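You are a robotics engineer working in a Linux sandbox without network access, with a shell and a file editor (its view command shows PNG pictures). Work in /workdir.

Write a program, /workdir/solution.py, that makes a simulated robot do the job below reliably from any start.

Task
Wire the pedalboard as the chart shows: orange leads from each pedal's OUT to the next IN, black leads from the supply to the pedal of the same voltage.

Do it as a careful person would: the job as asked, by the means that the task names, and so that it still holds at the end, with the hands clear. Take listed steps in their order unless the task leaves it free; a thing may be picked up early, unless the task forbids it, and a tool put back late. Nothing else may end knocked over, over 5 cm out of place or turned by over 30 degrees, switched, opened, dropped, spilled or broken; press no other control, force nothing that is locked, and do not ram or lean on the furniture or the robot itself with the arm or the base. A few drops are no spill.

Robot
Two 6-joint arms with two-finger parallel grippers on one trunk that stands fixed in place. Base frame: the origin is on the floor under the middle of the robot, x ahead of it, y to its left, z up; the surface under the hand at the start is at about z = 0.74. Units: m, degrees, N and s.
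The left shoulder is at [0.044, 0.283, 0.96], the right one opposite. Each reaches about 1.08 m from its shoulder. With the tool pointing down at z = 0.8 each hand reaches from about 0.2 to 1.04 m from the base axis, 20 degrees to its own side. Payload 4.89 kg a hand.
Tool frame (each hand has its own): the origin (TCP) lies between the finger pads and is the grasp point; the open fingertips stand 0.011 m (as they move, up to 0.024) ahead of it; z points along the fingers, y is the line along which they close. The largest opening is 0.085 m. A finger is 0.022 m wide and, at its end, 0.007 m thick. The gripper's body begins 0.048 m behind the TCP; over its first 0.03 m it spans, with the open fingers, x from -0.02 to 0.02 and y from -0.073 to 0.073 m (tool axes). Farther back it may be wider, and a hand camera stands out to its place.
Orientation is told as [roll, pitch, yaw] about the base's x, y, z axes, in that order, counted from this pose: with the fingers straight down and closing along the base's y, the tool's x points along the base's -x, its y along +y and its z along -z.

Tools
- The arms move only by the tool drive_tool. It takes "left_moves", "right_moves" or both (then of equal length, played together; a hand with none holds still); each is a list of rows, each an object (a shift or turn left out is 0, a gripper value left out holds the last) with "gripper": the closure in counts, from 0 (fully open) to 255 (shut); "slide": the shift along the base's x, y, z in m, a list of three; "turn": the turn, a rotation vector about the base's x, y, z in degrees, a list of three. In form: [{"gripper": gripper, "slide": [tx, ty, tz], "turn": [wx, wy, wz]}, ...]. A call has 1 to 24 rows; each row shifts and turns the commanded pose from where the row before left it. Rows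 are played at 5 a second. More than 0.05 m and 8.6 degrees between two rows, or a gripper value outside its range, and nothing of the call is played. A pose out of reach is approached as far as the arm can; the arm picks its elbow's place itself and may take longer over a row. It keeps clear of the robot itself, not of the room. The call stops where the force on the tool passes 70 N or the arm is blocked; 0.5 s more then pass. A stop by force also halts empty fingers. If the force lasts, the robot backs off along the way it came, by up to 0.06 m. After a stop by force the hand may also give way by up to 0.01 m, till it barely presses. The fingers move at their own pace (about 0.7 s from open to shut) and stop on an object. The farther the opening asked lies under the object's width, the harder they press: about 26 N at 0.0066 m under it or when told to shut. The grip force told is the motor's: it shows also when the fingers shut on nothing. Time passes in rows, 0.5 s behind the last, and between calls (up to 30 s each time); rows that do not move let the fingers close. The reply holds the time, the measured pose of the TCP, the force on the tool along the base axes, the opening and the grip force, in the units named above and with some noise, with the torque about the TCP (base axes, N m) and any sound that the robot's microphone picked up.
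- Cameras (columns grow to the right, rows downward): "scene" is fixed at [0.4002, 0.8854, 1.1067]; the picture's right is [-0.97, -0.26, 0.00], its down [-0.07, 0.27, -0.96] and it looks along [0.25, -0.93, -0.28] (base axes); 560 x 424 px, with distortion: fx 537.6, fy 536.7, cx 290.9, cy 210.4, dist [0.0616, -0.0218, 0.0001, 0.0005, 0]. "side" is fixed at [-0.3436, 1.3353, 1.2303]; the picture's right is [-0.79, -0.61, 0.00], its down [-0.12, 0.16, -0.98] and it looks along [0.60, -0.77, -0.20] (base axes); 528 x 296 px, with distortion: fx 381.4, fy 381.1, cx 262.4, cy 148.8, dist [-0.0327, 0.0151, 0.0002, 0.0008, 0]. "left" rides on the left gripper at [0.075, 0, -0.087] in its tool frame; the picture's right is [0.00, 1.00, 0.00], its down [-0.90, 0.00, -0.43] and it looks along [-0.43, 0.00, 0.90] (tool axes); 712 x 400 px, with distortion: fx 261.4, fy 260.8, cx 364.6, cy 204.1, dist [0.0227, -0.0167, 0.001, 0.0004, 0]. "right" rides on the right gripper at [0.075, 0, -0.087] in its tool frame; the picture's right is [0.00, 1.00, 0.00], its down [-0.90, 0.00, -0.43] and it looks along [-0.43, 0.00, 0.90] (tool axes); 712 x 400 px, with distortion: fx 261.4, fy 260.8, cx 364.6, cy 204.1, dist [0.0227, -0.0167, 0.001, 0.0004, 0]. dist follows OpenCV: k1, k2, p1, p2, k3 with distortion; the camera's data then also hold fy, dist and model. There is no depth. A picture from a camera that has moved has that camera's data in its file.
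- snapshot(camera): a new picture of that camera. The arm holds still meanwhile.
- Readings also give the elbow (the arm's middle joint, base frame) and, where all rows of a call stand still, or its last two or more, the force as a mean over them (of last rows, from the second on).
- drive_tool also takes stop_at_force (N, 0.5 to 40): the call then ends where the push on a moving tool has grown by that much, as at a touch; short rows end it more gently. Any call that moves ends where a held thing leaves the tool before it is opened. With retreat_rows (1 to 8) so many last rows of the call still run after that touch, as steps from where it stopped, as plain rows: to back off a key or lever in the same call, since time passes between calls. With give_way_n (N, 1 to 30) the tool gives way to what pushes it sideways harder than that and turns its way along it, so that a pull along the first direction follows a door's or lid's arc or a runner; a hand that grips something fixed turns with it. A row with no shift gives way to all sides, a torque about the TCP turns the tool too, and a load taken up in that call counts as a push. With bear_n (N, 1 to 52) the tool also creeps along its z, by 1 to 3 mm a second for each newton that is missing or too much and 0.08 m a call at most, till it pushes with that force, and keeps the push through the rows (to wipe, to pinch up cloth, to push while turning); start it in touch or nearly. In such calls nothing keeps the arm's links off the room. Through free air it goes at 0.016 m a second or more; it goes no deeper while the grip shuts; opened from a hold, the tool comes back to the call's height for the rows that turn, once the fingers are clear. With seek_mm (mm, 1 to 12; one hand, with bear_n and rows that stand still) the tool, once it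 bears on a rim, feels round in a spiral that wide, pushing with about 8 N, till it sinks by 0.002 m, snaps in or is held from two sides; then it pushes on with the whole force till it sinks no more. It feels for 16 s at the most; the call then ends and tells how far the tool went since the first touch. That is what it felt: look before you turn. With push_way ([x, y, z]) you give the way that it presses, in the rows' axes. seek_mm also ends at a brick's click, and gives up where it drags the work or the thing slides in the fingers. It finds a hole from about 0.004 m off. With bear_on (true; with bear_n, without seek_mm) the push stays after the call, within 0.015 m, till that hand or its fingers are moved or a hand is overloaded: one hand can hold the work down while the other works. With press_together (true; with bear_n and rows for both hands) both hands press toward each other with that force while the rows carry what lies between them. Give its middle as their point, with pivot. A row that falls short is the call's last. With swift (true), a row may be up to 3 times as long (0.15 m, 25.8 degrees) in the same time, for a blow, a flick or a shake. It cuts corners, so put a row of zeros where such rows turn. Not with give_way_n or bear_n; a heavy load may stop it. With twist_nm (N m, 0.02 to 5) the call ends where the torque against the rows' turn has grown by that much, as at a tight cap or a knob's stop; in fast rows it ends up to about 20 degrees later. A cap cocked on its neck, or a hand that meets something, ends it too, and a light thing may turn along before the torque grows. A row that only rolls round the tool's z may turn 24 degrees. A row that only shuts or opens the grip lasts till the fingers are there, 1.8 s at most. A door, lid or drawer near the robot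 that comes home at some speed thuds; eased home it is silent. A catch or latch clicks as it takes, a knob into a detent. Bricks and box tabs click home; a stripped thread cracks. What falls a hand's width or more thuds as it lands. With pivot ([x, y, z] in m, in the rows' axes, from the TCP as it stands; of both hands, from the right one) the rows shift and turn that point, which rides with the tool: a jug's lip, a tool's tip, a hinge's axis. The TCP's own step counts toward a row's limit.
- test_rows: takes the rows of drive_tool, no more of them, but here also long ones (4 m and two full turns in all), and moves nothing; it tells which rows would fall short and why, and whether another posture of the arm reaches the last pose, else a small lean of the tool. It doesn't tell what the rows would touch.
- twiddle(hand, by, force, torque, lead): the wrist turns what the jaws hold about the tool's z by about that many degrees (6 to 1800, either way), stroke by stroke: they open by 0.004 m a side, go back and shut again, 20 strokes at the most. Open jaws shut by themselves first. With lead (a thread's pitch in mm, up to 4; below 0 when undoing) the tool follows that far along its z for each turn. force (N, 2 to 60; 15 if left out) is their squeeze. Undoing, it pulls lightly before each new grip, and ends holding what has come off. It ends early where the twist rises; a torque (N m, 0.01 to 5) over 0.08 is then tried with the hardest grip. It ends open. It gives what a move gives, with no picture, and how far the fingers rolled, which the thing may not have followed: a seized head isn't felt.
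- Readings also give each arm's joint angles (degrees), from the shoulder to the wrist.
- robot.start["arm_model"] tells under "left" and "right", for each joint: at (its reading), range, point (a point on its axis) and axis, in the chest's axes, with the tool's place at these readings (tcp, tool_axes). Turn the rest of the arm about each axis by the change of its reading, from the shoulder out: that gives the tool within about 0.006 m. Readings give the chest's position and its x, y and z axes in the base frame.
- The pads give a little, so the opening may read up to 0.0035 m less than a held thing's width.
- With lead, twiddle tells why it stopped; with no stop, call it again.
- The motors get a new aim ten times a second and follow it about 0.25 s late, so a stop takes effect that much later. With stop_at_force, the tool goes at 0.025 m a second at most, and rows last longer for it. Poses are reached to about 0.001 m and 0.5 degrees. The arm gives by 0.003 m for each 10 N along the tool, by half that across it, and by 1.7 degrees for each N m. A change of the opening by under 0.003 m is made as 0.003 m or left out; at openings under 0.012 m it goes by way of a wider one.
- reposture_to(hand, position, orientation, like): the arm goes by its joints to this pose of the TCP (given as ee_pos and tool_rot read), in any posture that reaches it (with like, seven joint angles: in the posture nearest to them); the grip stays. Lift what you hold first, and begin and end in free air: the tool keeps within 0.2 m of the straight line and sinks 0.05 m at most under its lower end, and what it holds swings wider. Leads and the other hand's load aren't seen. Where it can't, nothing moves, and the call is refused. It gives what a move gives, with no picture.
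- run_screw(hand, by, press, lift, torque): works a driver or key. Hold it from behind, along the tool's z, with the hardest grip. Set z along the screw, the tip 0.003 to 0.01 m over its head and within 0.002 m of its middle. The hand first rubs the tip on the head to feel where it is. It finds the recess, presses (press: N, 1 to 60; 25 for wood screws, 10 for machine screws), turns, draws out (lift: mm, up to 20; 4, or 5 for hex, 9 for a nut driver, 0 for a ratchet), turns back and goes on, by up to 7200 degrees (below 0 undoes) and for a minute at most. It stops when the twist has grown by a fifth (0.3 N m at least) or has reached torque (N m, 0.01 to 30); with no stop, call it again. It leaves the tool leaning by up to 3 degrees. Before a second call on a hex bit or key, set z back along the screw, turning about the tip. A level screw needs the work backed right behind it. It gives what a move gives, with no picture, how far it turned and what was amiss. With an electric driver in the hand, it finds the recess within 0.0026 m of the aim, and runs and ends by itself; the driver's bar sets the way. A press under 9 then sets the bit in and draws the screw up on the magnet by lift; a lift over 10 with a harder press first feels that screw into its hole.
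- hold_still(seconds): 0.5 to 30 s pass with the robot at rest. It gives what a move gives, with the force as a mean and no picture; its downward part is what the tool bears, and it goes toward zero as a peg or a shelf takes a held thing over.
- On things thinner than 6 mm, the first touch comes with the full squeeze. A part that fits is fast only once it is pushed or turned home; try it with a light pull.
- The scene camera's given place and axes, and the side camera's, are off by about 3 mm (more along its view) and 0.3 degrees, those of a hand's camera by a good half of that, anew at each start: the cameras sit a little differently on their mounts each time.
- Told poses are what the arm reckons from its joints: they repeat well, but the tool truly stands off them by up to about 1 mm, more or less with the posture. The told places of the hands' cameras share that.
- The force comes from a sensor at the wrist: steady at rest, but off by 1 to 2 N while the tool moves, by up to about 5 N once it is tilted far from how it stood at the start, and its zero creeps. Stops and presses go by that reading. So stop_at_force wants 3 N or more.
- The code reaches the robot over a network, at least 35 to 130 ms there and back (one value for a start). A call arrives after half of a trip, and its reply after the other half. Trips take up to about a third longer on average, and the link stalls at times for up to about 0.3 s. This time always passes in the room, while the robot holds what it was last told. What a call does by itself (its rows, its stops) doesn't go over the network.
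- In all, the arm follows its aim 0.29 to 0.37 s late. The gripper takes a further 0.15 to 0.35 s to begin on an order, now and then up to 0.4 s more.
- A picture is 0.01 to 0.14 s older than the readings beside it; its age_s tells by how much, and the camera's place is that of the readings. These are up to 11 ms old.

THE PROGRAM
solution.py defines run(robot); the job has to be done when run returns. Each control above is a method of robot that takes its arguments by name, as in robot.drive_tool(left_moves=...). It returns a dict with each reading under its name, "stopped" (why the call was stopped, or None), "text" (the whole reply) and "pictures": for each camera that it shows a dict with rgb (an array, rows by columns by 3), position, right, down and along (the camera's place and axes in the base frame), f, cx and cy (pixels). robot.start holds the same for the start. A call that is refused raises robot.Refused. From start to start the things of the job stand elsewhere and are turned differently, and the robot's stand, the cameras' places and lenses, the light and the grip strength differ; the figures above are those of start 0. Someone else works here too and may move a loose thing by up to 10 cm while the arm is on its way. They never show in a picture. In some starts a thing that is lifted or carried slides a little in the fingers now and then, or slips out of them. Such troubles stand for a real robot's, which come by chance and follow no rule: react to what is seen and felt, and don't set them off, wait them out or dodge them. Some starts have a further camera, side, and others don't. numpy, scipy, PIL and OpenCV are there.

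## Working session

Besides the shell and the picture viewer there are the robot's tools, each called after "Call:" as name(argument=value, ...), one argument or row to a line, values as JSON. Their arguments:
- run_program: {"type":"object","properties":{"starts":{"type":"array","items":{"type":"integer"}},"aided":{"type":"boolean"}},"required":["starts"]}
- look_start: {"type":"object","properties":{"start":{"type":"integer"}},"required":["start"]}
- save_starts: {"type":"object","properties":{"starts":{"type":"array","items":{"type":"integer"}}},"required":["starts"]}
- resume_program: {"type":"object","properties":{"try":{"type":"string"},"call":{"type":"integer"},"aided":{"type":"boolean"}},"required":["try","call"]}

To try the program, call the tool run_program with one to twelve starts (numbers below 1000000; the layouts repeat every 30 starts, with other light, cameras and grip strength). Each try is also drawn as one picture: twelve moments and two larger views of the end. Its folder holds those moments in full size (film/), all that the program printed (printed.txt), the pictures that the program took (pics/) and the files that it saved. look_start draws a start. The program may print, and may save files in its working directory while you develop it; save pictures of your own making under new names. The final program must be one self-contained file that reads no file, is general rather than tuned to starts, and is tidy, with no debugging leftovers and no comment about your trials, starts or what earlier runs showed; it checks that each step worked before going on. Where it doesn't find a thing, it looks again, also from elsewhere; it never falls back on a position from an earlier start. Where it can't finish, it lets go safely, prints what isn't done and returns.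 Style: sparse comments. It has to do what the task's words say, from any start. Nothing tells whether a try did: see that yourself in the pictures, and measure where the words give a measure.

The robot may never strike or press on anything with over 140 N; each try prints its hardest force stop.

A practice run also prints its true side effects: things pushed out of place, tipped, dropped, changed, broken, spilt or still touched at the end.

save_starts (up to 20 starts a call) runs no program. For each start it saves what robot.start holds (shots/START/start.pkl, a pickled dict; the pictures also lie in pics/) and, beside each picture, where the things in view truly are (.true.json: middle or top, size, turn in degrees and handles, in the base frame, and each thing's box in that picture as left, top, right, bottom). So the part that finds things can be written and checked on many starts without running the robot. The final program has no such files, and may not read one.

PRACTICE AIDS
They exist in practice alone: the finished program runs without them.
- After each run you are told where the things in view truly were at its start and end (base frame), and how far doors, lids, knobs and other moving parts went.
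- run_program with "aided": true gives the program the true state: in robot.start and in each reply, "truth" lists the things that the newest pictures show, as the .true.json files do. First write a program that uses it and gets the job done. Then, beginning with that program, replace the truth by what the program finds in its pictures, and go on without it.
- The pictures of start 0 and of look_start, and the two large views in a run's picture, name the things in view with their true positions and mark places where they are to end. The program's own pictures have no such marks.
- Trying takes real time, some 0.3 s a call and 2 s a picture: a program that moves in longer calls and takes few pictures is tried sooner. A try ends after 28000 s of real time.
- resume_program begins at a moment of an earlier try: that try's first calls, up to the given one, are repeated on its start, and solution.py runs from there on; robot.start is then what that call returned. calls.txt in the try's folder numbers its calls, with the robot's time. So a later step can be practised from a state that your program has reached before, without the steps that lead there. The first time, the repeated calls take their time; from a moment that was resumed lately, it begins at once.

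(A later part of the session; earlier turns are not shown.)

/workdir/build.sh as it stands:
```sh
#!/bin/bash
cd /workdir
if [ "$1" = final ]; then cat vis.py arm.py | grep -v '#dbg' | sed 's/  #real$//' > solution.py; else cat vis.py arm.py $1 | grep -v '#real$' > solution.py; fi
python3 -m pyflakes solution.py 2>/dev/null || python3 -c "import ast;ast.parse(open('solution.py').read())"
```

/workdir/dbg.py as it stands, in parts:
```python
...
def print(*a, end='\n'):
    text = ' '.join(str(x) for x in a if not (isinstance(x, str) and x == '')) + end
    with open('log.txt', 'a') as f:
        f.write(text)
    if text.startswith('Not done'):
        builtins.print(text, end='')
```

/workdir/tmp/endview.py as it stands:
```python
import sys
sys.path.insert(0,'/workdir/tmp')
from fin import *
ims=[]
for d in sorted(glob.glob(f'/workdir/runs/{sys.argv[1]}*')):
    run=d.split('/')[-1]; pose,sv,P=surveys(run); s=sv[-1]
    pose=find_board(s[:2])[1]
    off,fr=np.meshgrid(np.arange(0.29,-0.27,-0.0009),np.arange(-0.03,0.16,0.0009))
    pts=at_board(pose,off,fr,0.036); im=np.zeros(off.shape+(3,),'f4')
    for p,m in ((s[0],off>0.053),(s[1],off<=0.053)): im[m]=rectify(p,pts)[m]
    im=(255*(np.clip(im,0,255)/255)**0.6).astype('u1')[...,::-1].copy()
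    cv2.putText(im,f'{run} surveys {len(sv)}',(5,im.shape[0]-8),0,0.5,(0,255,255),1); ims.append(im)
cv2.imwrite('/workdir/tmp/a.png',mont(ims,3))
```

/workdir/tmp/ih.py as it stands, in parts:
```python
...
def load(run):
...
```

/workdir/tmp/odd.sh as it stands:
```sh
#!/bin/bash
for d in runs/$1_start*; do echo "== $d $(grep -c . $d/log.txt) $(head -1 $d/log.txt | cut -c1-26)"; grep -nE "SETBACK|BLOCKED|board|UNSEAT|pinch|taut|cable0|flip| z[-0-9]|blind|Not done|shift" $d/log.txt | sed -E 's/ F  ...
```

```bash
cd /workdir; tail -3 tmp/fuzz.txt; tmp/odd.sh 041 300; cat runs/041*/printed.txt | head; grep -c ValueError runs/041*/log.txt | tr '\n' ' '; python3 tmp/endview.py 041
```

```text
037_start669 ok 359
037_start637 ok 470
034_start82 ok 614
== runs/041_start1048 23 [0.796  0.0371 0.0212] [0.
7:spread l@36,4,103 c0.0 pinch [19. 2.] F1
23:second 0.212 l@8,28,-180 c0.0 flip -> [10. 27.]
== runs/041_start1049 24 [ 0.6293 -0.0712  0.0104] 
9:spread l@37,2,114 c0.0 pinch [27. -7.] F1board [ 15.9 6.5 -16.4] 0.98
17:first -0.206 [-14. 11.] r@-24,19,-51 c0.0 | 0.9,0.4,0.3 [0.4, 0.4] in 20:-1 32:9 max 15 F [-5.1 1.1 -0.5] at [-1.3 -0.7]board [ 0.7 -0. 1.1] 0.98
19:second -0.137 r@-14,11,27 c1.1 cable0.05 w3.1 -> [-14. 17.]
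21:park r@-18,34,83 c1.2 cable0.05 w2.3 -> [-24. 30.]
== runs/041_start1051 25 [ 0.6377 -0.1467 -0.0278] 
8:spread crossed l@37,-4,129 c0.0 pinch [28. -1.] F1
18:park r@-15,23,149 c1.2 cable0.05 z3 w0.0 -> [-22. 28.]
19:park r@-16,16,-103 c1.4 cable0.14 w2.0 -> [-30. 27.]
20:first -0.106 [-13. 32.] r@ c0.3 [ 0.9 -0.4 4.7] 0.012 SETBACK the fingers could not close
21:blind first r@-13,31,118 c0.0 | 2.5,0.0,-0.9 [0.4, -1.6] in 2:-1 8:7 max 12
== runs/041_start1053 25 [ 0.6814 -0.01    0.03  ] 
10:shift l@12,9,45 c0.0
13:spread l@-4,26,-6 c1.5 cable0.16 w3.2
14:spread l@4,21,-52 c1.5 cable0.17 w3.6
== runs/041_start1054 21 [ 0.6928 -0.0267 -0.0403] 
8:spread l@37,3,118 c0.0 pinch [28. -7.] F1board [ 13. 4.4 -13. ] 0.99
17:second -0.206 r@-26,20,-96 c0.0 | -0.5,0.2,0.6 [0.4, -0.4] in 13:-2 36:11 max 15 F [-6.8 0. -1.3] at [-0.6 -0.4]board [ 3.1 -1.3 4. ] 0.97
== runs/041_start1055 26 [ 0.6814 -0.0491  0.0124] 
9:shift l@11,8,94 c0.0
== runs/041_start1056 24 [ 0.733  -0.0461 -0.0273] 
9:spread l@36,3,97 c0.0 pinch [28. 2.] F1board [ 5. 2.7 -5. ] 0.99
13:park l@22,24,43 c1.1 cable0.04 w2.3 -> [23. 36.]
18:spread r@-20,6,79 c0.3 z3
== runs/041_start1059 23 [ 0.6865 -0.1174  0.0258] 
8:spread l@36,-2,60 c0.0 pinch [22. 2.] F0board [ 5.5 2.9 -5.8] 0.99
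11:second 0.181 l@24,5,-30 c1.3 cable0.09 w3.6 -> [19. 17.]
13:spread r@ c0.3 [-1.1 -1.8 14.3] 0.0029 SETBACK the fingers could not close
14:spread r@4,9,85 c1.1 cable0.05 w2.9
== runs/041_start1062 22 [ 0.6823 -0.1046 -0.0343] 
== runs/041_start1064 30 [ 0.7798 -0.0036 -0.0368] 
16:spread r@-22,7,77 c1.2 cable0.06 w3.7
18:second -0.137 r@-14,11,33 c1.1 cable0.05 w3.1 -> [-14. 17.]
22:park l@2,38,93 c1.4 cable0.14 w2.8 -> [-3. 32.]
23:park l@-1,30,110 c1.4 cable0.13 w1.9 -> [-7. 28.]
24:blind first r@-7,27,101 c1.4 cable0.13 w1.5 -> [-4. 26.]
28:first 0.031 [ 6. 35.] l@7,33,128 c0.3 z2 | 4.3,0.2,0.6 [] in 4:-0 10:9 max 12
29:second 0.212 l@5,31,172 c0.0 flip -> [10. 27.]
30:second 0.212 l@10,26,141 c0.0 flip -> [10. 27.]
== runs/041_start1066 25 [ 0.6812 -0.03    0.0334] 
9:spread l@33,1,89 c0.0 pinch [27. 1.] F1
25:blind first l@27,33,78 c0.0 | 4.4,0.0,-0.6 [] in 2:-2 8:6 max 10
== runs/041_start1069 25 [ 0.7781 -0.157   0.0098] 
9:shift r@13,9,96 c0.0
10:spread l@42,7,110 c0.0 pinch [25. 2.] F1
runs/041_start1048/log.txt:0 runs/041_start1049/log.txt:0 runs/041_start1051/log.txt:0 runs/041_start1053/log.txt:0 runs/041_start1054/log.txt:0 runs/041_start1055/log.txt:0 runs/041_start1056/log.txt:0 runs/041_start1059/log.txt:0 runs/041_start1062/log.txt:0 runs/041_start1064/log.txt:0 runs/041_start1066/log.txt:0 runs/041_start1069/log.txt:0 
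```

View /workdir/tmp/a.png

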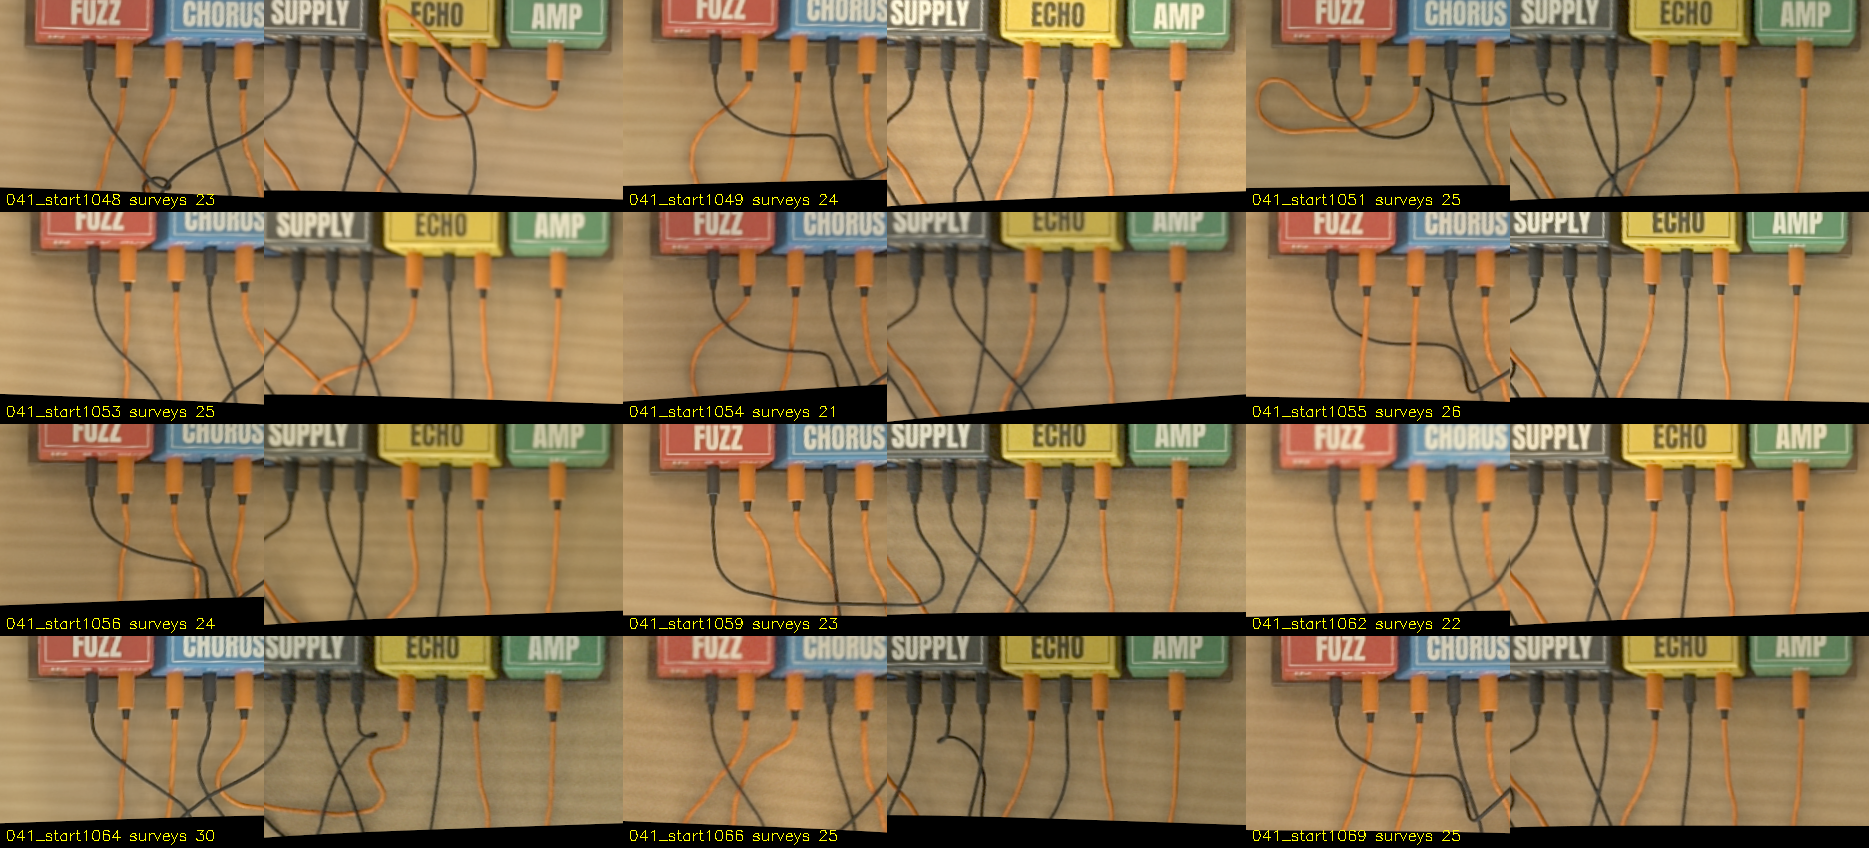

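```bash
cd /workdir && cp vis.py tmp/vis_v8.py && cp arm.py tmp/arm_v8.py && ./build.sh final && cp solution.py tmp/solution_final2.py && diff tmp/solution_final1.py solution.py; awk 'length>120' solution.py; grep -n "print\|open(\|dbg" solution.py; wc -l solution.py
```

```text
154c154
<     return pose, np.corrcoef(pattern.ravel(), seen.ravel())[0, 1]
---
>     return pose, np.nan_to_num(np.corrcoef(pattern.ravel(), seen.ravel())[0, 1])
345,346c345,347
<         # Two plugs side by side show as one blob, so several fits are followed up.
<         found += refine_plugs(view, kind, poses[np.argsort(-plug_scores(view, kind, poses))[:12]])
---
>         if len(poses):
>             # Two plugs side by side show as one blob, so several fits are followed up.
>             found += refine_plugs(view, kind, poses[np.argsort(-plug_scores(view, kind, poses))[:12]])
529a531,535
> def shoulder_room(places):
>     """How far places lie outside the zones before the shoulders, where neither hand gets down to the table."""
>     return np.hypot(places[..., 0] - 0.06, abs(places[..., 1]) - 0.42) - 0.282
> 
> 
563c569,570
<         return np.hypot(place[0] - 0.06, place[1] - 0.42 * self.sign) < 0.88 and np.hypot(*place[:2]) > 0.27
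---
>         x, y = place[0], place[1] * self.sign
>         return np.hypot(x - 0.06, y - 0.42) < 0.88 and np.hypot(x, y) > 0.27 and y > -0.36 and shoulder_room(place) > 0
766c773
<         """Whether the board or a seated plug leaves the hand no room there."""
---
>         """Whether no hand reaches there, or the board or a seated plug leaves it no room."""
770c777
<         return (np.linalg.norm(corner) < 0.03 + 0.026 * across
---
>         return (not any(arm.reaches(place) for arm in self.arms) or np.linalg.norm(corner) < 0.03 + 0.026 * across
799c806
<                 strand = np.linalg.norm(path[abs(np.arange(len(path)) - i) > 8] - path[i], axis=1).min()
---
>                 strand = np.linalg.norm(path[abs(np.arange(len(path)) - i) > 8] - path[i], axis=1).min(initial=1)
807c814
<         grips = [grip for grip in grips if grip.cost < np.inf and any(arm.reaches(grip.place) for arm in self.arms)]
---
>         grips = [grip for grip in grips if grip.cost < np.inf]
830c837,839
<             found = plug and (plug.point(kind.shoulder - GRIP_BACK), plug.yaw)
---
>             # A plug that would not go in is taken farther back, which keeps the fingers off the pedal's face.
>             behind = GRIP_BACK + 0.003 * (self.moves['blocked'] % 2)
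>             found = plug and (plug.point(kind.shoulder - behind), plug.yaw)
906a916
>         total += 12 * np.maximum(0.012 - np.minimum(shoulder_room(places), shoulder_room(hands)), 0)
997a1008
>         self.moves['blocked'] += 1
1110c1121,1123
<             except (Setback, self.robot.Refused) as setback:
---
>             except (Setback, self.robot.Refused, ValueError) as setback:
>                 # A ValueError comes from a picture that leaves nothing to fit, so it also calls for another look.
>                 lost += isinstance(setback, (NotFound, ValueError))
1112d1124
<                 lost += isinstance(setback, NotFound)
122:def board_print(pics, pose, margin=0):
138:            cv2.matchTemplate(board_print(pics, turned, margin), pattern, cv2.TM_CCOEFF_NORMED))
147:        seen = board_print(pics, pose)
148:        slopes = np.array([(board_print(pics, pose + step) - board_print(pics, pose - step)).ravel() / 2
719:                self.pattern = board_print(pics, self.pose)
1137:        print(f'Not done: {"; ".join(job.missing())}. Last setback: {job.trouble}.')
1137 solution.py
```

Call:
run_program(
  starts=[1111,1138,1118,1121,1123,1127,1130,1132,1135,1136,1137,1147],
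)

```text
start 1111: the program ran to its end; ended at 1152 s after 569 calls; force stops 0; side effects: none; picture: runs/042_start1111/film.png
truly, at the start (base frame, m): patch lead middle [0.685, 0.163, 0.744]; patch plug middle [0.682, 0.226, 0.747], turned 52.0 degrees; patch plug middle [0.715, 0.252, 0.747], turned 43.0 degrees; patch lead middle [0.566, -0.146, 0.743]; patch plug middle [0.554, -0.027, 0.747], turned 3.0 degrees; patch plug middle [0.596, -0.031, 0.747], turned 139.0 degrees; patch lead middle [0.572, -0.389, 0.743]; patch plug middle [0.554, -0.272, 0.747], turned 6.0 degrees; patch plug middle [0.596, -0.273, 0.747], turned 142.0 degrees; power lead middle [0.438, 0.113, 0.743]; power plug middle [0.39, 0.211, 0.746], turned 42.0 degrees; power plug middle [0.431, 0.222, 0.746], turned 21.0 degrees; power lead middle [0.531, -0.249, 0.743]; power plug middle [0.454, -0.172, 0.746], turned 51.0 degrees; power plug middle [0.488, -0.149, 0.746], turned 40.0 degrees; power lead middle [0.478, -0.42, 0.743]
truly, at the end (base frame, m): patch lead middle [0.581, 0.07, 0.76]; patch plug middle [0.638, 0.033, 0.776], turned 87.0 degrees; patch plug middle [0.637, -0.01, 0.776], turned 68.0 degrees; patch lead middle [0.524, -0.143, 0.758]; patch plug middle [0.636, -0.073, 0.776], turned 82.0 degrees; patch plug middle [0.631, -0.222, 0.776], turned 87.0 degrees; patch lead middle [0.516, -0.303, 0.759]; patch plug middle [0.63, -0.284, 0.776], turned -86.0 degrees; patch plug middle [0.628, -0.353, 0.776], turned 86.0 degrees; power lead middle [0.578, -0.033, 0.767]; power plug middle [0.632, 0.065, 0.776], turned -99.0 degrees; power plug middle [0.627, -0.116, 0.776], turned -93.0 degrees; power lead middle [0.526, -0.11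, 0.764]; power plug middle [0.629, -0.041, 0.776], turned 89.0 degrees; power plug middle [0.625, -0.178, 0.776], turned 62.0 degrees; power lead middle [0.534, -0.225, 0.771]

start 1138: the program ran to its end; ended at 1121 s after 562 calls; force stops 0; side effects: none; picture: runs/042_start1138/film.png
truly, at the start (base frame, m): patch lead middle [0.768, 0.297, 0.743]; patch plug middle [0.742, 0.409, 0.747], turned 16.0 degrees; patch plug middle [0.784, 0.417, 0.747], turned 28.0 degrees; patch lead middle [0.724, -0.017, 0.743]; patch plug middle [0.709, 0.101, 0.747], turned 5.0 degrees; patch plug middle [0.751, 0.099, 0.747], turned 141.0 degrees; patch lead middle [0.755, -0.324, 0.743]; patch plug middle [0.717, -0.211, 0.747], turned 16.0 degrees; patch plug middle [0.759, -0.205, 0.747], turned 154.0 degrees; power lead middle [0.597, 0.234, 0.742]; power plug middle [0.51, 0.302, 0.746], turned -171.0 degrees; power plug middle [0.545, 0.326, 0.746], turned 37.0 degrees; power lead middle [0.637, 0.047, 0.743]; power plug middle [0.625, 0.155, 0.746], turned 10.0 degrees; power plug middle [0.667, 0.151, 0.746], turned 44.0 degrees; power lead middle [0.644, -0.206, 0.743]
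truly, at the end (base frame, m): patch lead middle [0.675, 0.194, 0.759]; patch plug middle [0.789, 0.218, 0.776], turned -87.0 degrees; patch plug middle [0.79, 0.174, 0.776], turned 69.0 degrees; patch lead middle [0.682, 0.036, 0.759]; patch plug middle [0.791, 0.112, 0.776], turned 89.0 degrees; patch plug middle [0.794, -0.038, 0.776], turned 90.0 degrees; patch lead middle [0.681, -0.137, 0.76]; patch plug middle [0.795, -0.1, 0.776], turned -88.0 degrees; patch plug middle [0.797, -0.169, 0.776], turned 89.0 degrees; power lead middle [0.707, 0.158, 0.768]; power plug middle [0.781, 0.248, 0.776], turned 73.0 degrees; power plug middle [0.784, 0.067, 0.776], turned -92.0 degrees; power lead middle [0.683, 0.07, 0.76]; power plug middle [0.783, 0.142, 0.776], turned -86.0 degrees; power plug middle [0.786, 0.006, 0.776], turned -89.0 degrees; power lead middle [0.683, -0.021, 0.758]

start 1118: the program ran to its end; ended at 949 s after 491 calls; force stops 0; side effects: none; picture: runs/042_start1118/film.png
truly, at the start (base frame, m): patch lead middle [0.573, 0.283, 0.743]; patch plug middle [0.614, 0.395, 0.747], turned -23.0 degrees; patch plug middle [0.651, 0.373, 0.747], turned 116.0 degrees; patch lead middle [0.656, -0.066, 0.743]; patch plug middle [0.594, 0.035, 0.747], turned 93.0 degrees; patch plug middle [0.633, 0.05, 0.747], turned -162.0 degrees; patch lead middle [0.622, -0.266, 0.743]; patch plug middle [0.613, -0.148, 0.747], turned 3.0 degrees; patch plug middle [0.655, -0.152, 0.747], turned 46.0 degrees; power lead middle [0.474, 0.173, 0.743]; power plug middle [0.397, 0.25, 0.746], turned 58.0 degrees; power plug middle [0.432, 0.274, 0.746], turned 45.0 degrees; power lead middle [0.487, -0.021, 0.742]; power plug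 middle [0.458, 0.087, 0.746], turned 155.0 degrees; power plug middle [0.498, 0.076, 0.746], turned -10.0 degrees; power lead middle [0.477, -0.178, 0.743]
truly, at the end (base frame, m): patch lead middle [0.577, 0.185, 0.759]; patch plug middle [0.693, 0.206, 0.776], turned -90.0 degrees; patch plug middle [0.692, 0.162, 0.776], turned -85.0 degrees; patch lead middle [0.584, 0.009, 0.766]; patch plug middle [0.691, 0.1, 0.776], turned -91.0 degrees; patch plug middle [0.689, -0.05, 0.776], turned -91.0 degrees; patch lead middle [0.572, -0.145, 0.76]; patch plug middle [0.688, -0.112, 0.776], turned -90.0 degrees; patch plug middle [0.687, -0.181, 0.776], turned -90.0 degrees; power lead middle [0.587, 0.146, 0.765]; power plug middle [0.686, 0.237, 0.776], turned -93.0 degrees; power plug middle [0.683, 0.056, 0.776], turned -96.0 degrees; power lead middle [0.584, 0.048, 0.768]; power plug middle [0.684, 0.131, 0.776], turned -92.0 degrees; power plug middle [0.682, -0.005, 0.776], turned 92.0 degrees; power lead middle [0.583, -0.024, 0.765]

start 1121: the program ran to its end; ended at 1133 s after 561 calls; force stops 0; side effects: none; picture: runs/042_start1121/film.png
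truly, at the start (base frame, m): patch lead middle [0.75, 0.282, 0.744]; patch plug middle [0.76, 0.384, 0.747], turned 17.0 degrees; patch plug middle [0.802, 0.388, 0.747], turned 7.0 degrees; patch lead middle [0.724, -0.015, 0.743]; patch plug middle [0.699, 0.101, 0.747], turned 12.0 degrees; patch plug middle [0.741, 0.102, 0.747], turned 142.0 degrees; patch lead middle [0.707, -0.255, 0.743]; patch plug middle [0.686, -0.138, 0.747], turned 8.0 degrees; patch plug middle [0.728, -0.138, 0.747], turned 144.0 degrees; power lead middle [0.696, 0.246, 0.742]; power plug middle [0.676, 0.353, 0.746], turned 12.0 degrees; power plug middle [0.718, 0.353, 0.746], turned 140.0 degrees; power lead middle [0.655, 0.05, 0.743]; power plug middle [0.593, 0.139, 0.746], turned 52.0 degrees; power plug middle [0.632, 0.156, 0.746], turned 28.0 degrees; power lead middle [0.589, -0.205, 0.743]
truly, at the end (base frame, m): patch lead middle [0.665, 0.218, 0.759]; patch plug middle [0.767, 0.206, 0.776], turned -72.0 degrees; patch plug middle [0.769, 0.162, 0.776], turned -85.0 degrees; patch lead middle [0.665, 0.022, 0.759]; patch plug middle [0.771, 0.1, 0.776], turned 86.0 degrees; patch plug middle [0.778, -0.049, 0.776], turned 91.0 degrees; patch lead middle [0.666, -0.151, 0.76]; patch plug middle [0.78, -0.111, 0.776], turned -87.0 degrees; patch plug middle [0.783, -0.18, 0.776], turned -80.0 degrees; power lead middle [0.692, 0.126, 0.772]; power plug middle [0.766, 0.056, 0.776], turned -94.0 degrees; power plug middle [0.759, 0.237, 0.776], turned -92.0 degrees; power lead middle [0.665, 0.051, 0.761]; power plug middle [0.763, 0.131, 0.776], turned -86.0 degrees; power plug middle [0.768, -0.006, 0.776], turned -80.0 degrees; power lead middle [0.666, -0.034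, 0.759]

start 1123: the program ran to its end; ended at 1110 s after 551 calls; force stops 0; side effects: none; picture: runs/042_start1123/film.png
truly, at the start (base frame, m): patch lead middle [0.671, 0.265, 0.743]; patch plug middle [0.649, 0.382, 0.747], turned 8.0 degrees; patch plug middle [0.692, 0.383, 0.747], turned 178.0 degrees; patch lead middle [0.622, -0.049, 0.743]; patch plug middle [0.606, 0.068, 0.747], turned 5.0 degrees; patch plug middle [0.648, 0.067, 0.747], turned 144.0 degrees; patch lead middle [0.603, -0.353, 0.743]; patch plug middle [0.605, -0.234, 0.747], turned -3.0 degrees; patch plug middle [0.646, -0.242, 0.747], turned 135.0 degrees; power lead middle [0.495, 0.166, 0.743]; power plug middle [0.494, 0.275, 0.746], turned 16.0 degrees; power plug middle [0.536, 0.267, 0.746], turned -5.0 degrees; power lead middle [0.535, -0.086, 0.743]; power plug middle [0.476, 0.005, 0.746], turned 48.0 degrees; power plug middle [0.515, 0.021, 0.746], turned 27.0 degrees; power lead middle [0.474, -0.288, 0.743]
truly, at the end (base frame, m): patch lead middle [0.581, 0.143, 0.764]; patch plug middle [0.691, 0.185, 0.776], turned -91.0 degrees; patch plug middle [0.69, 0.141, 0.776], turned 89.0 degrees; patch lead middle [0.578, 0.006, 0.759]; patch plug middle [0.69, 0.079, 0.776], turned -89.0 degrees; patch plug middle [0.687, -0.07, 0.776], turned -72.0 degrees; patch lead middle [0.571, -0.166, 0.76]; patch plug middle [0.686, -0.133, 0.776], turned -90.0 degrees; patch plug middle [0.685, -0.202, 0.776], turned -87.0 degrees; power lead middle [0.591, 0.119, 0.769]; power plug middle [0.68, 0.036, 0.776], turned -92.0 degrees; power plug middle [0.685, 0.216, 0.776], turned 90.0 degrees; power lead middle [0.58, 0.04, 0.76];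 power plug middle [0.683, 0.11, 0.776], turned -80.0 degrees; power plug middle [0.681, -0.026, 0.776], turned -89.0 degrees; power lead middle [0.577, -0.049, 0.759]

start 1127: the program ran to its end; ended at 1121 s after 550 calls; force stops 0; side effects: none; picture: runs/042_start1127/film.png
truly, at the start (base frame, m): patch lead middle [0.739, 0.226, 0.743]; patch plug middle [0.713, 0.316, 0.747], turned 49.0 degrees; patch plug middle [0.747, 0.341, 0.747], turned 50.0 degrees; patch lead middle [0.634, -0.134, 0.743]; patch plug middle [0.647, -0.016, 0.747], turned -9.0 degrees; patch plug middle [0.688, -0.029, 0.747], turned 129.0 degrees; patch lead middle [0.687, -0.388, 0.743]; patch plug middle [0.662, -0.272, 0.747], turned 10.0 degrees; patch plug middle [0.704, -0.271, 0.747], turned 148.0 degrees; power lead middle [0.53, 0.209, 0.743]; power plug middle [0.561, 0.313, 0.746], turned -1.0 degrees; power plug middle [0.598, 0.294, 0.746], turned -22.0 degrees; power lead middle [0.558, -0.086, 0.743]; power plug middle [0.561, 0.023, 0.746], turned 14.0 degrees; power plug middle [0.602, 0.014, 0.746], turned -7.0 degrees; power lead middle [0.57, -0.365, 0.743]
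truly, at the end (base frame, m): patch lead middle [0.652, 0.166, 0.759]; patch plug middle [0.742, 0.137, 0.776], turned 85.0 degrees; patch plug middle [0.741, 0.093, 0.776], turned -91.0 degrees; patch lead middle [0.626, -0.041, 0.76]; patch plug middle [0.738, 0.031, 0.776], turned -91.0 degrees; patch plug middle [0.734, -0.119, 0.776], turned -91.0 degrees; patch lead middle [0.615, -0.212, 0.76]; patch plug middle [0.732, -0.181, 0.776], turned -91.0 degrees; patch plug middle [0.729, -0.25, 0.776], turned -86.0 degrees; power lead middle [0.661, 0.063, 0.772]; power plug middle [0.73, -0.013, 0.776], turned -91.0 degrees; power plug middle [0.736, 0.168, 0.776], turned 88.0 degrees; power lead middle [0.629, -0.006, 0.76]; power plug middle [0.733, 0.062, 0.776], turned -91.0 degrees; power plug middle [0.728, -0.075, 0.776], turned 87.0 degrees; power lead middle [0.642, -0.087, 0.758]

start 1130: the program ran to its end; ended at 1118 s after 562 calls; force stops 0; side effects: none; picture: runs/042_start1130/film.png
truly, at the start (base frame, m): patch lead middle [0.707, 0.271, 0.743]; patch plug middle [0.668, 0.366, 0.747], turned 46.0 degrees; patch plug middle [0.702, 0.39, 0.747], turned 46.0 degrees; patch lead middle [0.671, -0.075, 0.743]; patch plug middle [0.641, 0.016, 0.747], turned 39.0 degrees; patch plug middle [0.681, 0.029, 0.747], turned 25.0 degrees; patch lead middle [0.646, -0.246, 0.743]; patch plug middle [0.643, -0.127, 0.747], turned 62.0 degrees; patch plug middle [0.685, -0.134, 0.747], turned 39.0 degrees; power lead middle [0.495, 0.235, 0.743]; power plug middle [0.489, 0.343, 0.746], turned 18.0 degrees; power plug middle [0.531, 0.337, 0.746], turned -2.0 degrees; power lead middle [0.618, 0.042, 0.742]; power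 plug middle [0.601, 0.14, 0.746], turned 166.0 degrees; power plug middle [0.641, 0.151, 0.746], turned 18.0 degrees; power lead middle [0.514, -0.174, 0.743]
truly, at the end (base frame, m): patch lead middle [0.622, 0.225, 0.759]; patch plug middle [0.724, 0.207, 0.776], turned 84.0 degrees; patch plug middle [0.723, 0.163, 0.776], turned 72.0 degrees; patch lead middle [0.624, 0.042, 0.756]; patch plug middle [0.722, 0.101, 0.776], turned 87.0 degrees; patch plug middle [0.719, -0.049, 0.776], turned -89.0 degrees; patch lead middle [0.602, -0.144, 0.76]; patch plug middle [0.718, -0.111, 0.776], turned -89.0 degrees; patch plug middle [0.716, -0.18, 0.776], turned 83.0 degrees; power lead middle [0.635, 0.14, 0.772]; power plug middle [0.713, 0.057, 0.776], turned -96.0 degrees; power plug middle [0.717, 0.238, 0.776], turned 93.0 degrees; power lead middle [0.614, 0.073, 0.759]; power plug middle [0.715, 0.132, 0.776], turned -93.0 degrees; power plug middle [0.712, -0.005, 0.776], turned 87.0 degrees; power lead middle [0.609, -0.027, 0.758]

start 1132: the program ran to its end; ended at 1089 s after 528 calls; force stops 0; side effects: none; picture: runs/042_start1132/film.png
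truly, at the start (base frame, m): patch lead middle [0.677, 0.111, 0.743]; patch plug middle [0.603, 0.203, 0.747], turned 168.0 degrees; patch plug middle [0.639, 0.223, 0.747], turned 43.0 degrees; patch lead middle [0.606, -0.201, 0.743]; patch plug middle [0.595, -0.081, 0.747], turned -8.0 degrees; patch plug middle [0.636, -0.091, 0.747], turned 35.0 degrees; patch lead middle [0.623, -0.412, 0.744]; patch plug middle [0.602, -0.295, 0.747], turned 178.0 degrees; patch plug middle [0.646, -0.295, 0.747], turned 178.0 degrees; power lead middle [0.541, 0.228, 0.743]; power plug middle [0.54, 0.337, 0.746], turned 14.0 degrees; power plug middle [0.581, 0.329, 0.746], turned -5.0 degrees; power lead middle [0.522, -0.055, 0.743]; power plug middle [0.558, 0.048, 0.746], turned -4.0 degrees; power plug middle [0.594, 0.027, 0.746], turned -24.0 degrees; power lead middle [0.566, -0.355, 0.743]
truly, at the end (base frame, m): patch lead middle [0.586, 0.05, 0.765]; patch plug middle [0.689, 0.102, 0.776], turned -89.0 degrees; patch plug middle [0.69, 0.058, 0.776], turned 91.0 degrees; patch lead middle [0.583, -0.088, 0.759]; patch plug middle [0.691, -0.004, 0.776], turned -87.0 degrees; patch plug middle [0.694, -0.154, 0.776], turned 87.0 degrees; patch lead middle [0.581, -0.254, 0.76]; patch plug middle [0.696, -0.216, 0.776], turned -88.0 degrees; patch plug middle [0.697, -0.285, 0.776], turned -85.0 degrees; power lead middle [0.587, 0.036, 0.763]; power plug middle [0.685, -0.048, 0.776], turned -97.0 degrees; power plug middle [0.681, 0.133, 0.776], turned 122.0 degrees; power lead middle [0.583, -0.047, 0.76]; power plug middle [0.683, 0.027, 0.776], turned -93.0 degrees; power plug middle [0.686, -0.11, 0.776], turned 87.0 degrees; power lead middle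 [0.583, -0.137, 0.76]

start 1135: the program ran to its end; ended at 1128 s after 557 calls; force stops 0; side effects: none; picture: runs/042_start1135/film.png
truly, at the start (base frame, m): patch lead middle [0.649, 0.212, 0.743]; patch plug middle [0.647, 0.327, 0.747], turned 2.0 degrees; patch plug middle [0.689, 0.326, 0.747], turned 5.0 degrees; patch lead middle [0.632, -0.072, 0.743]; patch plug middle [0.601, 0.043, 0.747], turned 12.0 degrees; patch plug middle [0.643, 0.046, 0.747], turned 148.0 degrees; patch lead middle [0.607, -0.334, 0.743]; patch plug middle [0.592, -0.216, 0.747], turned 5.0 degrees; patch plug middle [0.634, -0.218, 0.747], turned 144.0 degrees; power lead middle [0.55, 0.119, 0.743]; power plug middle [0.498, 0.214, 0.746], turned 37.0 degrees; power plug middle [0.538, 0.227, 0.746], turned 24.0 degrees; power lead middle [0.533, -0.083, 0.742]; power plug middle [0.493, 0.013, 0.746], turned 20.0 degrees; power plug middle [0.534, 0.011, 0.746], turned 2.0 degrees; power lead middle [0.477, -0.251, 0.743]
truly, at the end (base frame, m): patch lead middle [0.562, 0.152, 0.758]; patch plug middle [0.676, 0.161, 0.776], turned -89.0 degrees; patch plug middle [0.676, 0.117, 0.776], turned -84.0 degrees; patch lead middle [0.566, -0.022, 0.758]; patch plug middle [0.675, 0.055, 0.776], turned -88.0 degrees; patch plug middle [0.673, -0.095, 0.776], turned 75.0 degrees; patch lead middle [0.557, -0.19, 0.76]; patch plug middle [0.673, -0.157, 0.776], turned -89.0 degrees; patch plug middle [0.672, -0.226, 0.776], turned 82.0 degrees; power lead middle [0.571, 0.101, 0.762]; power plug middle [0.669, 0.192, 0.776], turned -87.0 degrees; power plug middle [0.667, 0.011, 0.776], turned 83.0 degrees; power lead middle [0.575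, -0.002, 0.76]; power plug middle [0.667, 0.086, 0.776], turned 82.0 degrees; power plug middle [0.667, -0.051, 0.776], turned -89.0 degrees; power lead middle [0.563, -0.078, 0.758]

start 1136: the program ran to its end; ended at 1054 s after 529 calls; force stops 0; side effects: none; picture: runs/042_start1136/film.png
truly, at the start (base frame, m): patch lead middle [0.622, 0.163, 0.743]; patch plug middle [0.643, 0.28, 0.747], turned -12.0 degrees; patch plug middle [0.683, 0.265, 0.747], turned 124.0 degrees; patch lead middle [0.666, -0.018, 0.743]; patch plug middle [0.645, 0.099, 0.747], turned 8.0 degrees; patch plug middle [0.688, 0.099, 0.747], turned 144.0 degrees; patch lead middle [0.675, -0.285, 0.743]; patch plug middle [0.641, -0.171, 0.747], turned 17.0 degrees; patch plug middle [0.683, -0.166, 0.747], turned 150.0 degrees; power lead middle [0.625, 0.328, 0.743]; power plug middle [0.666, 0.429, 0.746], turned -9.0 degrees; power plug middle [0.701, 0.406, 0.746], turned -27.0 degrees; power lead middle [0.607, -0.097, 0.742]; power plug middle [0.557, -0.003, 0.746], turned 131.0 degrees; power plug middle [0.596, 0.012, 0.746], turned 24.0 degrees; power lead middle [0.535, -0.228, 0.743]
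truly, at the end (base frame, m): patch lead middle [0.61, 0.191, 0.759]; patch plug middle [0.726, 0.218, 0.776], turned -90.0 degrees; patch plug middle [0.725, 0.174, 0.776], turned -87.0 degrees; patch lead middle [0.612, 0.04, 0.759]; patch plug middle [0.724, 0.112, 0.776], turned -80.0 degrees; patch plug middle [0.721, -0.037, 0.776], turned 88.0 degrees; patch lead middle [0.604, -0.131, 0.76]; patch plug middle [0.719, -0.099, 0.776], turned -79.0 degrees; patch plug middle [0.718, -0.168, 0.776], turned 87.0 degrees; power lead middle [0.624, 0.158, 0.766]; power plug middle [0.716, 0.069, 0.776], turned -93.0 degrees; power plug middle [0.719, 0.25, 0.776], turned 90.0 degrees; power lead middle [0.614, 0.075, 0.76]; power plug middle [0.717, 0.144, 0.776], turned -90.0 degrees; power plug middle [0.714, 0.007, 0.776], turned -89.0 degrees; power lead middle [0.61, -0.016, 0.759]

start 1137: the program ran to its end; ended at 1138 s after 582 calls; force stops 1, the hardest at 70 N; side effects: none; picture: runs/042_start1137/film.png
truly, at the start (base frame, m): patch lead middle [0.731, 0.283, 0.743]; patch plug middle [0.704, 0.388, 0.747], turned 28.0 degrees; patch plug middle [0.744, 0.403, 0.747], turned 32.0 degrees; patch lead middle [0.677, -0.03, 0.743]; patch plug middle [0.659, 0.087, 0.747], turned 7.0 degrees; patch plug middle [0.701, 0.086, 0.747], turned 129.0 degrees; patch lead middle [0.645, -0.241, 0.743]; patch plug middle [0.646, -0.122, 0.747], turned 1.0 degrees; patch plug middle [0.688, -0.13, 0.747], turned 165.0 degrees; power lead middle [0.498, 0.22, 0.743]; power plug middle [0.464, 0.324, 0.746], turned 33.0 degrees; power plug middle [0.506, 0.329, 0.746], turned 13.0 degrees; power lead middle [0.583, -0.058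, 0.743]; power plug middle [0.55, 0.045, 0.746], turned 33.0 degrees; power plug middle [0.591, 0.05, 0.746], turned 13.0 degrees; power lead middle [0.452, -0.166, 0.743]
truly, at the end (base frame, m): patch lead middle [0.635, 0.181, 0.758]; patch plug middle [0.743, 0.173, 0.776], turned -80.0 degrees; patch plug middle [0.742, 0.129, 0.776], turned -89.0 degrees; patch lead middle [0.63, -0.004, 0.758]; patch plug middle [0.741, 0.067, 0.776], turned -89.0 degrees; patch plug middle [0.738, -0.083, 0.776], turned 86.0 degrees; patch lead middle [0.621, -0.178, 0.759]; patch plug middle [0.737, -0.145, 0.776], turned -89.0 degrees; patch plug middle [0.735, -0.214, 0.776], turned 86.0 degrees; power lead middle [0.638, 0.11, 0.763]; power plug middle [0.736, 0.204, 0.776], turned -92.0 degrees; power plug middle [0.733, 0.023, 0.776], turned 67.0 degrees; power lead middle [0.637, 0.018, 0.765]; power plug middle [0.734, 0.098, 0.776], turned -90.0 degrees; power plug middle [0.731, -0.039, 0.776], turned -92.0 degrees; power lead middle [0.647, -0.051, 0.763]

start 1147: the program ran to its end; ended at 1308 s after 613 calls; force stops 0; side effects: none; picture: runs/042_start1147/film.png
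truly, at the start (base frame, m): patch lead middle [0.679, 0.25, 0.743]; patch plug middle [0.648, 0.364, 0.747], turned 7.0 degrees; patch plug middle [0.69, 0.368, 0.747], turned 170.0 degrees; patch lead middle [0.553, 0.0, 0.744]; patch plug middle [0.545, 0.118, 0.747], turned 179.0 degrees; patch plug middle [0.586, 0.114, 0.747], turned 173.0 degrees; patch lead middle [0.55, -0.265, 0.743]; patch plug middle [0.548, -0.146, 0.747], turned -1.0 degrees; patch plug middle [0.589, -0.153, 0.747], turned 137.0 degrees; power lead middle [0.489, 0.171, 0.743]; power plug middle [0.421, 0.256, 0.746], turned 48.0 degrees; power plug middle [0.458, 0.276, 0.746], turned 84.0 degrees; power lead middle [0.507, 0.042, 0.743]; power plug middle [0.423, 0.111, 0.746], turned 42.0 degrees; power plug middle [0.456, 0.138, 0.746], turned -154.0 degrees; power lead middle [0.445, -0.196, 0.743]
truly, at the end (base frame, m): patch lead middle [0.512, 0.163, 0.758]; patch plug middle [0.619, 0.175, 0.776], turned 91.0 degrees; patch plug middle [0.62, 0.131, 0.776], turned -87.0 degrees; patch lead middle [0.524, -0.008, 0.76]; patch plug middle [0.624, -0.081, 0.776], turned -87.0 degrees; patch plug middle [0.62, 0.069, 0.776], turned -88.0 degrees; patch lead middle [0.511, -0.179, 0.76]; patch plug middle [0.625, -0.143, 0.776], turned 50.0 degrees; patch plug middle [0.626, -0.212, 0.776], turned 89.0 degrees; power lead middle [0.516, 0.112, 0.762]; power plug middle [0.611, 0.206, 0.776], turned -92.0 degrees; power plug middle [0.615, 0.025, 0.776], turned 90.0 degrees; power lead middle [0.515, 0.019, 0.759]; power plug middle [0.613, 0.1, 0.776], turned -88.0 degrees; power plug middle [0.616, -0.037, 0.776], turned -93.0 degrees; power lead middle [0.513, -0.063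, 0.759]
```

```bash
cd /workdir && cat runs/042*/printed.txt | head; grep -v -E "s (drive_tool|snapshot)$" runs/042_start1137/calls.txt | head; python3 tmp/events.py 042_start1137; cat tmp/events.py; ls runs/042_start1137 runs/042_start1137/film; cat runs/042_start1137/pics/$(ls runs/042_start1137/pics | grep json | tail -1)
```

```text
042_start1137  h h h h hi hi h h h hi hi h hi hi hi  SSh SShi h hi hi h hi hi 
import sys,glob,json
import numpy as np
for d in sorted(glob.glob(f'/workdir/runs/{sys.argv[1]}*')):
    s=''
    for f in sorted(glob.glob(d+'/pics/*.json'),key=lambda f:int(f.split('/')[-1].split('_')[0])):
        if 'true' in f or f.split('/')[-1].startswith('000'): continue
        z=json.load(open(f))['position'][2]-0.74-0.087
        s+='S' if abs(z-0.29)<0.005 else 'h' if abs(z-0.13)<0.005 else 'i' if abs(z-0.076)<0.005 else '.'
    print(d.split('/')[-1], s.lstrip('.').replace('SSSS',' '))
runs/042_start1137:
calls.txt
film
film.png
pics
printed.txt
solution.py

runs/042_start1137/film:
00_0s.png
01_36s.png
02_78s.png
03_119s.png
04_181s.png
05_261s.png
06_408s.png
07_561s.png
08_738s.png
09_867s.png
10_1016s.png
11_1138s.png
{"position": [0.3986, -0.2029, 1.118], "right": [0.0015, 1.0, 0.0], "down": [0.9038, -0.0014, 0.4279], "along": [0.4279, -0.0006, -0.9038], "f": 261.4, "cx": 364.6, "cy": 204.1, "fy": 260.8, "dist": [0.0227, -0.0167, 0.001, 0.0004, 0], "model": "radial", "age_s": 0.053}
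```

View /workdir/runs/042_start1137/film.png

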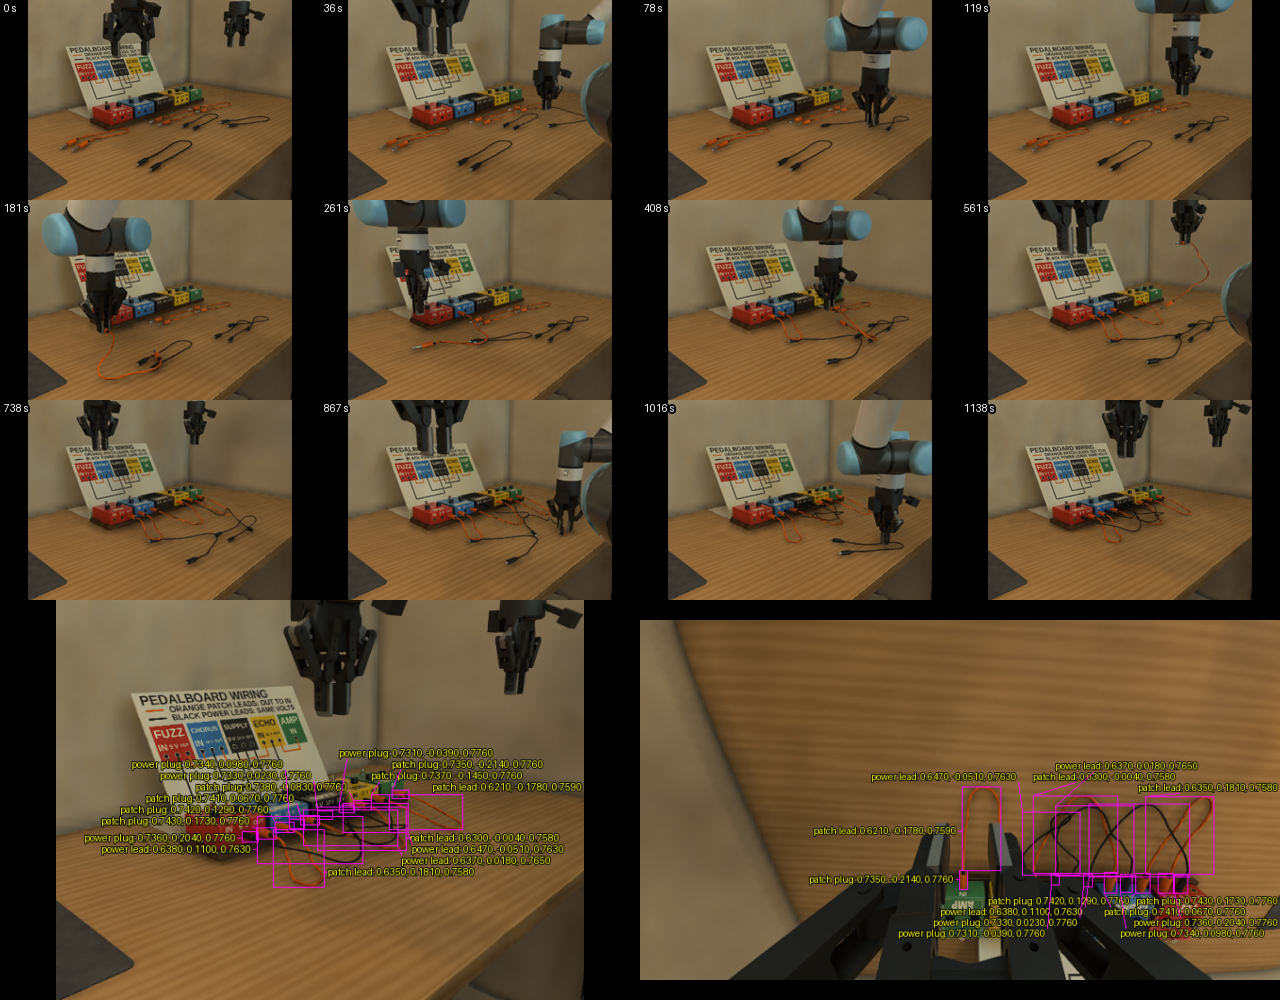

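```bash
cd /workdir && python3 - <<'EOF'
import glob,json
run='042_start1137'
fs=sorted([f for f in glob.glob(f'runs/{run}/pics/*.json') if 'true' not in f and not f.split('/')[-1].startswith('000')],key=lambda f:int(f.split('/')[-1].split('_')[0]))
calls=[l.split() for l in open(f'runs/{run}/calls.txt')]
k=0;t0=0;out=''
for c in calls:
    t=float(c[1]); d=t-t0; t0=t
    if c[3]=='snapshot':
        j=json.load(open(fs[k])); name=fs[k].split('/')[-1][:-5]; k+=1
        z=j['position'][2]-0.827
        if abs(z-0.29)<0.005: out+=' S'
        elif abs(z-0.13)<0.005: out+=f'\n[{c[0]} t={t:.0f} {name}] H'
        else: out+=f' <{z:.3f}>'
    else: out+=f' {d:.1f}'
print(out)
EOF
```

```text
 1.5 <0.350> <0.350> 2.2 <0.161> <0.160> 1.2 <0.160> <0.160> 1.2 <0.161> <0.161> 1.1 <0.160> 2.5 <0.057> 1.7 <0.056> <0.056> 1.6 <0.056> 3.0 S S 2.3 S S 4.2 2.7
[30 t=26 034_right] H 1.7 2.1 1.8 1.5 3.0 4.8 3.0 1.5 1.6 3.1 S S 2.4 S S 4.9 3.6
[48 t=62 057_left] H 1.6 2.2 1.7 1.5 3.0 6.4 2.9 1.6 1.5 3.5 S S 2.3 S S 4.4 2.7
[66 t=97 081_left] H 1.4 2.2 1.7 1.5 3.0 6.3 2.9 1.6 1.5 4.1 S S 2.2 S S 5.6 3.8
[84 t=135 104_left] H 1.5 2.2 1.7 1.5 7.2 9.8 2.7 7.6 4.1 3.1 4.3 3.1 1.6 1.5 3.1 S S 2.2 S S 4.7 1.7
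[107 t=199 132_left] H 1.5 2.2 1.5 1.5 2.9 9.6 <0.076> 2.6 1.7 1.1 2.6 1.1 1.2 1.1 1.2 1.1 1.2 0.9 0.9 2.0 8.7 4.1 S S 3.2 S S 4.7 3.0
[137 t=261 167_left] H 1.5 2.1 1.7 1.5 3.0 7.2 <0.075> 2.8 2.0 1.1 2.3 1.2 1.1 1.1 1.1 1.2 1.1 1.2 0.9 0.9 2.0 8.8 3.3 S S 2.3 S S 4.4 2.5
[168 t=320 201_left] H 1.5 2.1 1.4 1.6 1.8 1.5 3.3 S S 2.2 S S 4.3 2.5
[183 t=343 217_left] H 1.3 2.2 1.5 1.5 3.0 6.3 3.2 1.5 1.6 3.2 S S 2.2 S S 4.4 3.3
[201 t=378 237_left] H 1.4 2.2 1.6 1.7 11.9 4.6 3.5 3.2 4.2 3.0 1.5 1.5 4.1 S S 3.2 S S 4.2 2.3
[222 t=433 261_left] H 1.5 2.1 1.8 1.7 3.0 1.3 <0.076> 2.6 2.0 1.1 2.3 1.1 1.1 1.2 1.1 1.1 1.2 1.1 1.0 1.1 1.9 8.8 3.2 S S 2.2 S S 4.3 2.7
[253 t=486 294_right] H 1.4 2.1 1.7 1.6 2.9 3.1 <0.077> 2.6 2.0 1.1 3.0 1.1 1.1 1.2 1.1 1.1 1.0 1.1 2.0 8.7 3.0 S S 2.3 S S 4.3 3.1
[282 t=538 325_right] H 1.4 2.2 1.5 1.6 11.8 4.2 3.7 3.1 4.2 2.9 1.4 1.5 2.9 S S 2.2 S S 4.2 2.0
[303 t=590 347_right] H 1.4 2.1 1.8 1.5 3.0 3.6 <0.076> 2.7 1.9 1.1 3.0 1.1 1.2 1.1 1.2 0.9 0.9 1.4 8.7 3.0 S S 2.3 S S 4.2 3.1
[331 t=641 377_right] H 1.5 2.1 1.7 1.5 3.0 1.6 1.9 <0.077> 2.6 2.0 1.2 3.0 1.2 1.1 1.2 1.1 0.9 1.0 1.5 8.7 3.9 S S 2.2 S S 3.7 2.8
[360 t=693 407_right] H 1.6 2.2 1.5 1.7 2.9 8.0 <0.076> 3.4 1.7 1.2 1.9 1.1 1.2 1.1 0.9 1.0 2.0 8.6 2.9 S S 2.4 S S 3.8 S S 1.6 S S 2.0 S S 3.8 4.7
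[396 t=757 445_right] H 1.5 2.1 1.7 1.7 1.5 1.5 4.8 S S 1.6 S S 1.9 S S 4.7 5.4
[414 t=786 464_left] H 1.5 2.1 1.8 1.7 2.9 11.0 <0.076> 3.4 1.7 1.2 1.9 1.1 1.2 1.1 0.9 1.0 1.5 8.6 3.3 S S 2.3 S S 4.2 4.9
[441 t=846 492_right] H 1.3 2.2 1.7 1.7 3.1 6.1 3.1 1.5 1.6 3.5 S S 2.2 S S 3.9 4.6
[459 t=883 511_right] H 1.5 2.2 1.7 1.5 2.9 8.3 <0.076> 3.4 1.7 1.1 2.1 1.1 1.2 1.1 0.9 1.0 1.9 8.7 3.0 S S 2.4 S S 3.7 4.1
[486 t=938 539_right] H 1.5 2.1 1.5 1.6 2.9 11.5 <0.076> 3.4 1.9 1.2 1.9 1.2 1.1 1.2 0.9 0.9 2.2 8.7 2.9 S S 2.2 S S 3.5 2.6
[513 t=996 567_left] H 1.3 2.2 1.7 1.8 3.0 6.6 3.2 1.7 1.5 3.3 S S 2.2 S S 3.6 1.9
[531 t=1030 586_left] H 1.4 2.2 1.7 1.6 3.0 8.7 <0.076> 3.5 1.7 1.2 1.9 1.1 1.3 1.1 0.9 1.0 1.7 8.7 4.1 S S 2.2 S S 3.6 4.0
[558 t=1088 614_left] H 1.4 2.2 1.7 1.5 3.0 9.7 <0.077> 3.4 1.9 1.2 1.9 1.2 1.1 1.1 1.0 0.9 2.0 8.7 3.1 S S 3.1 S S
```

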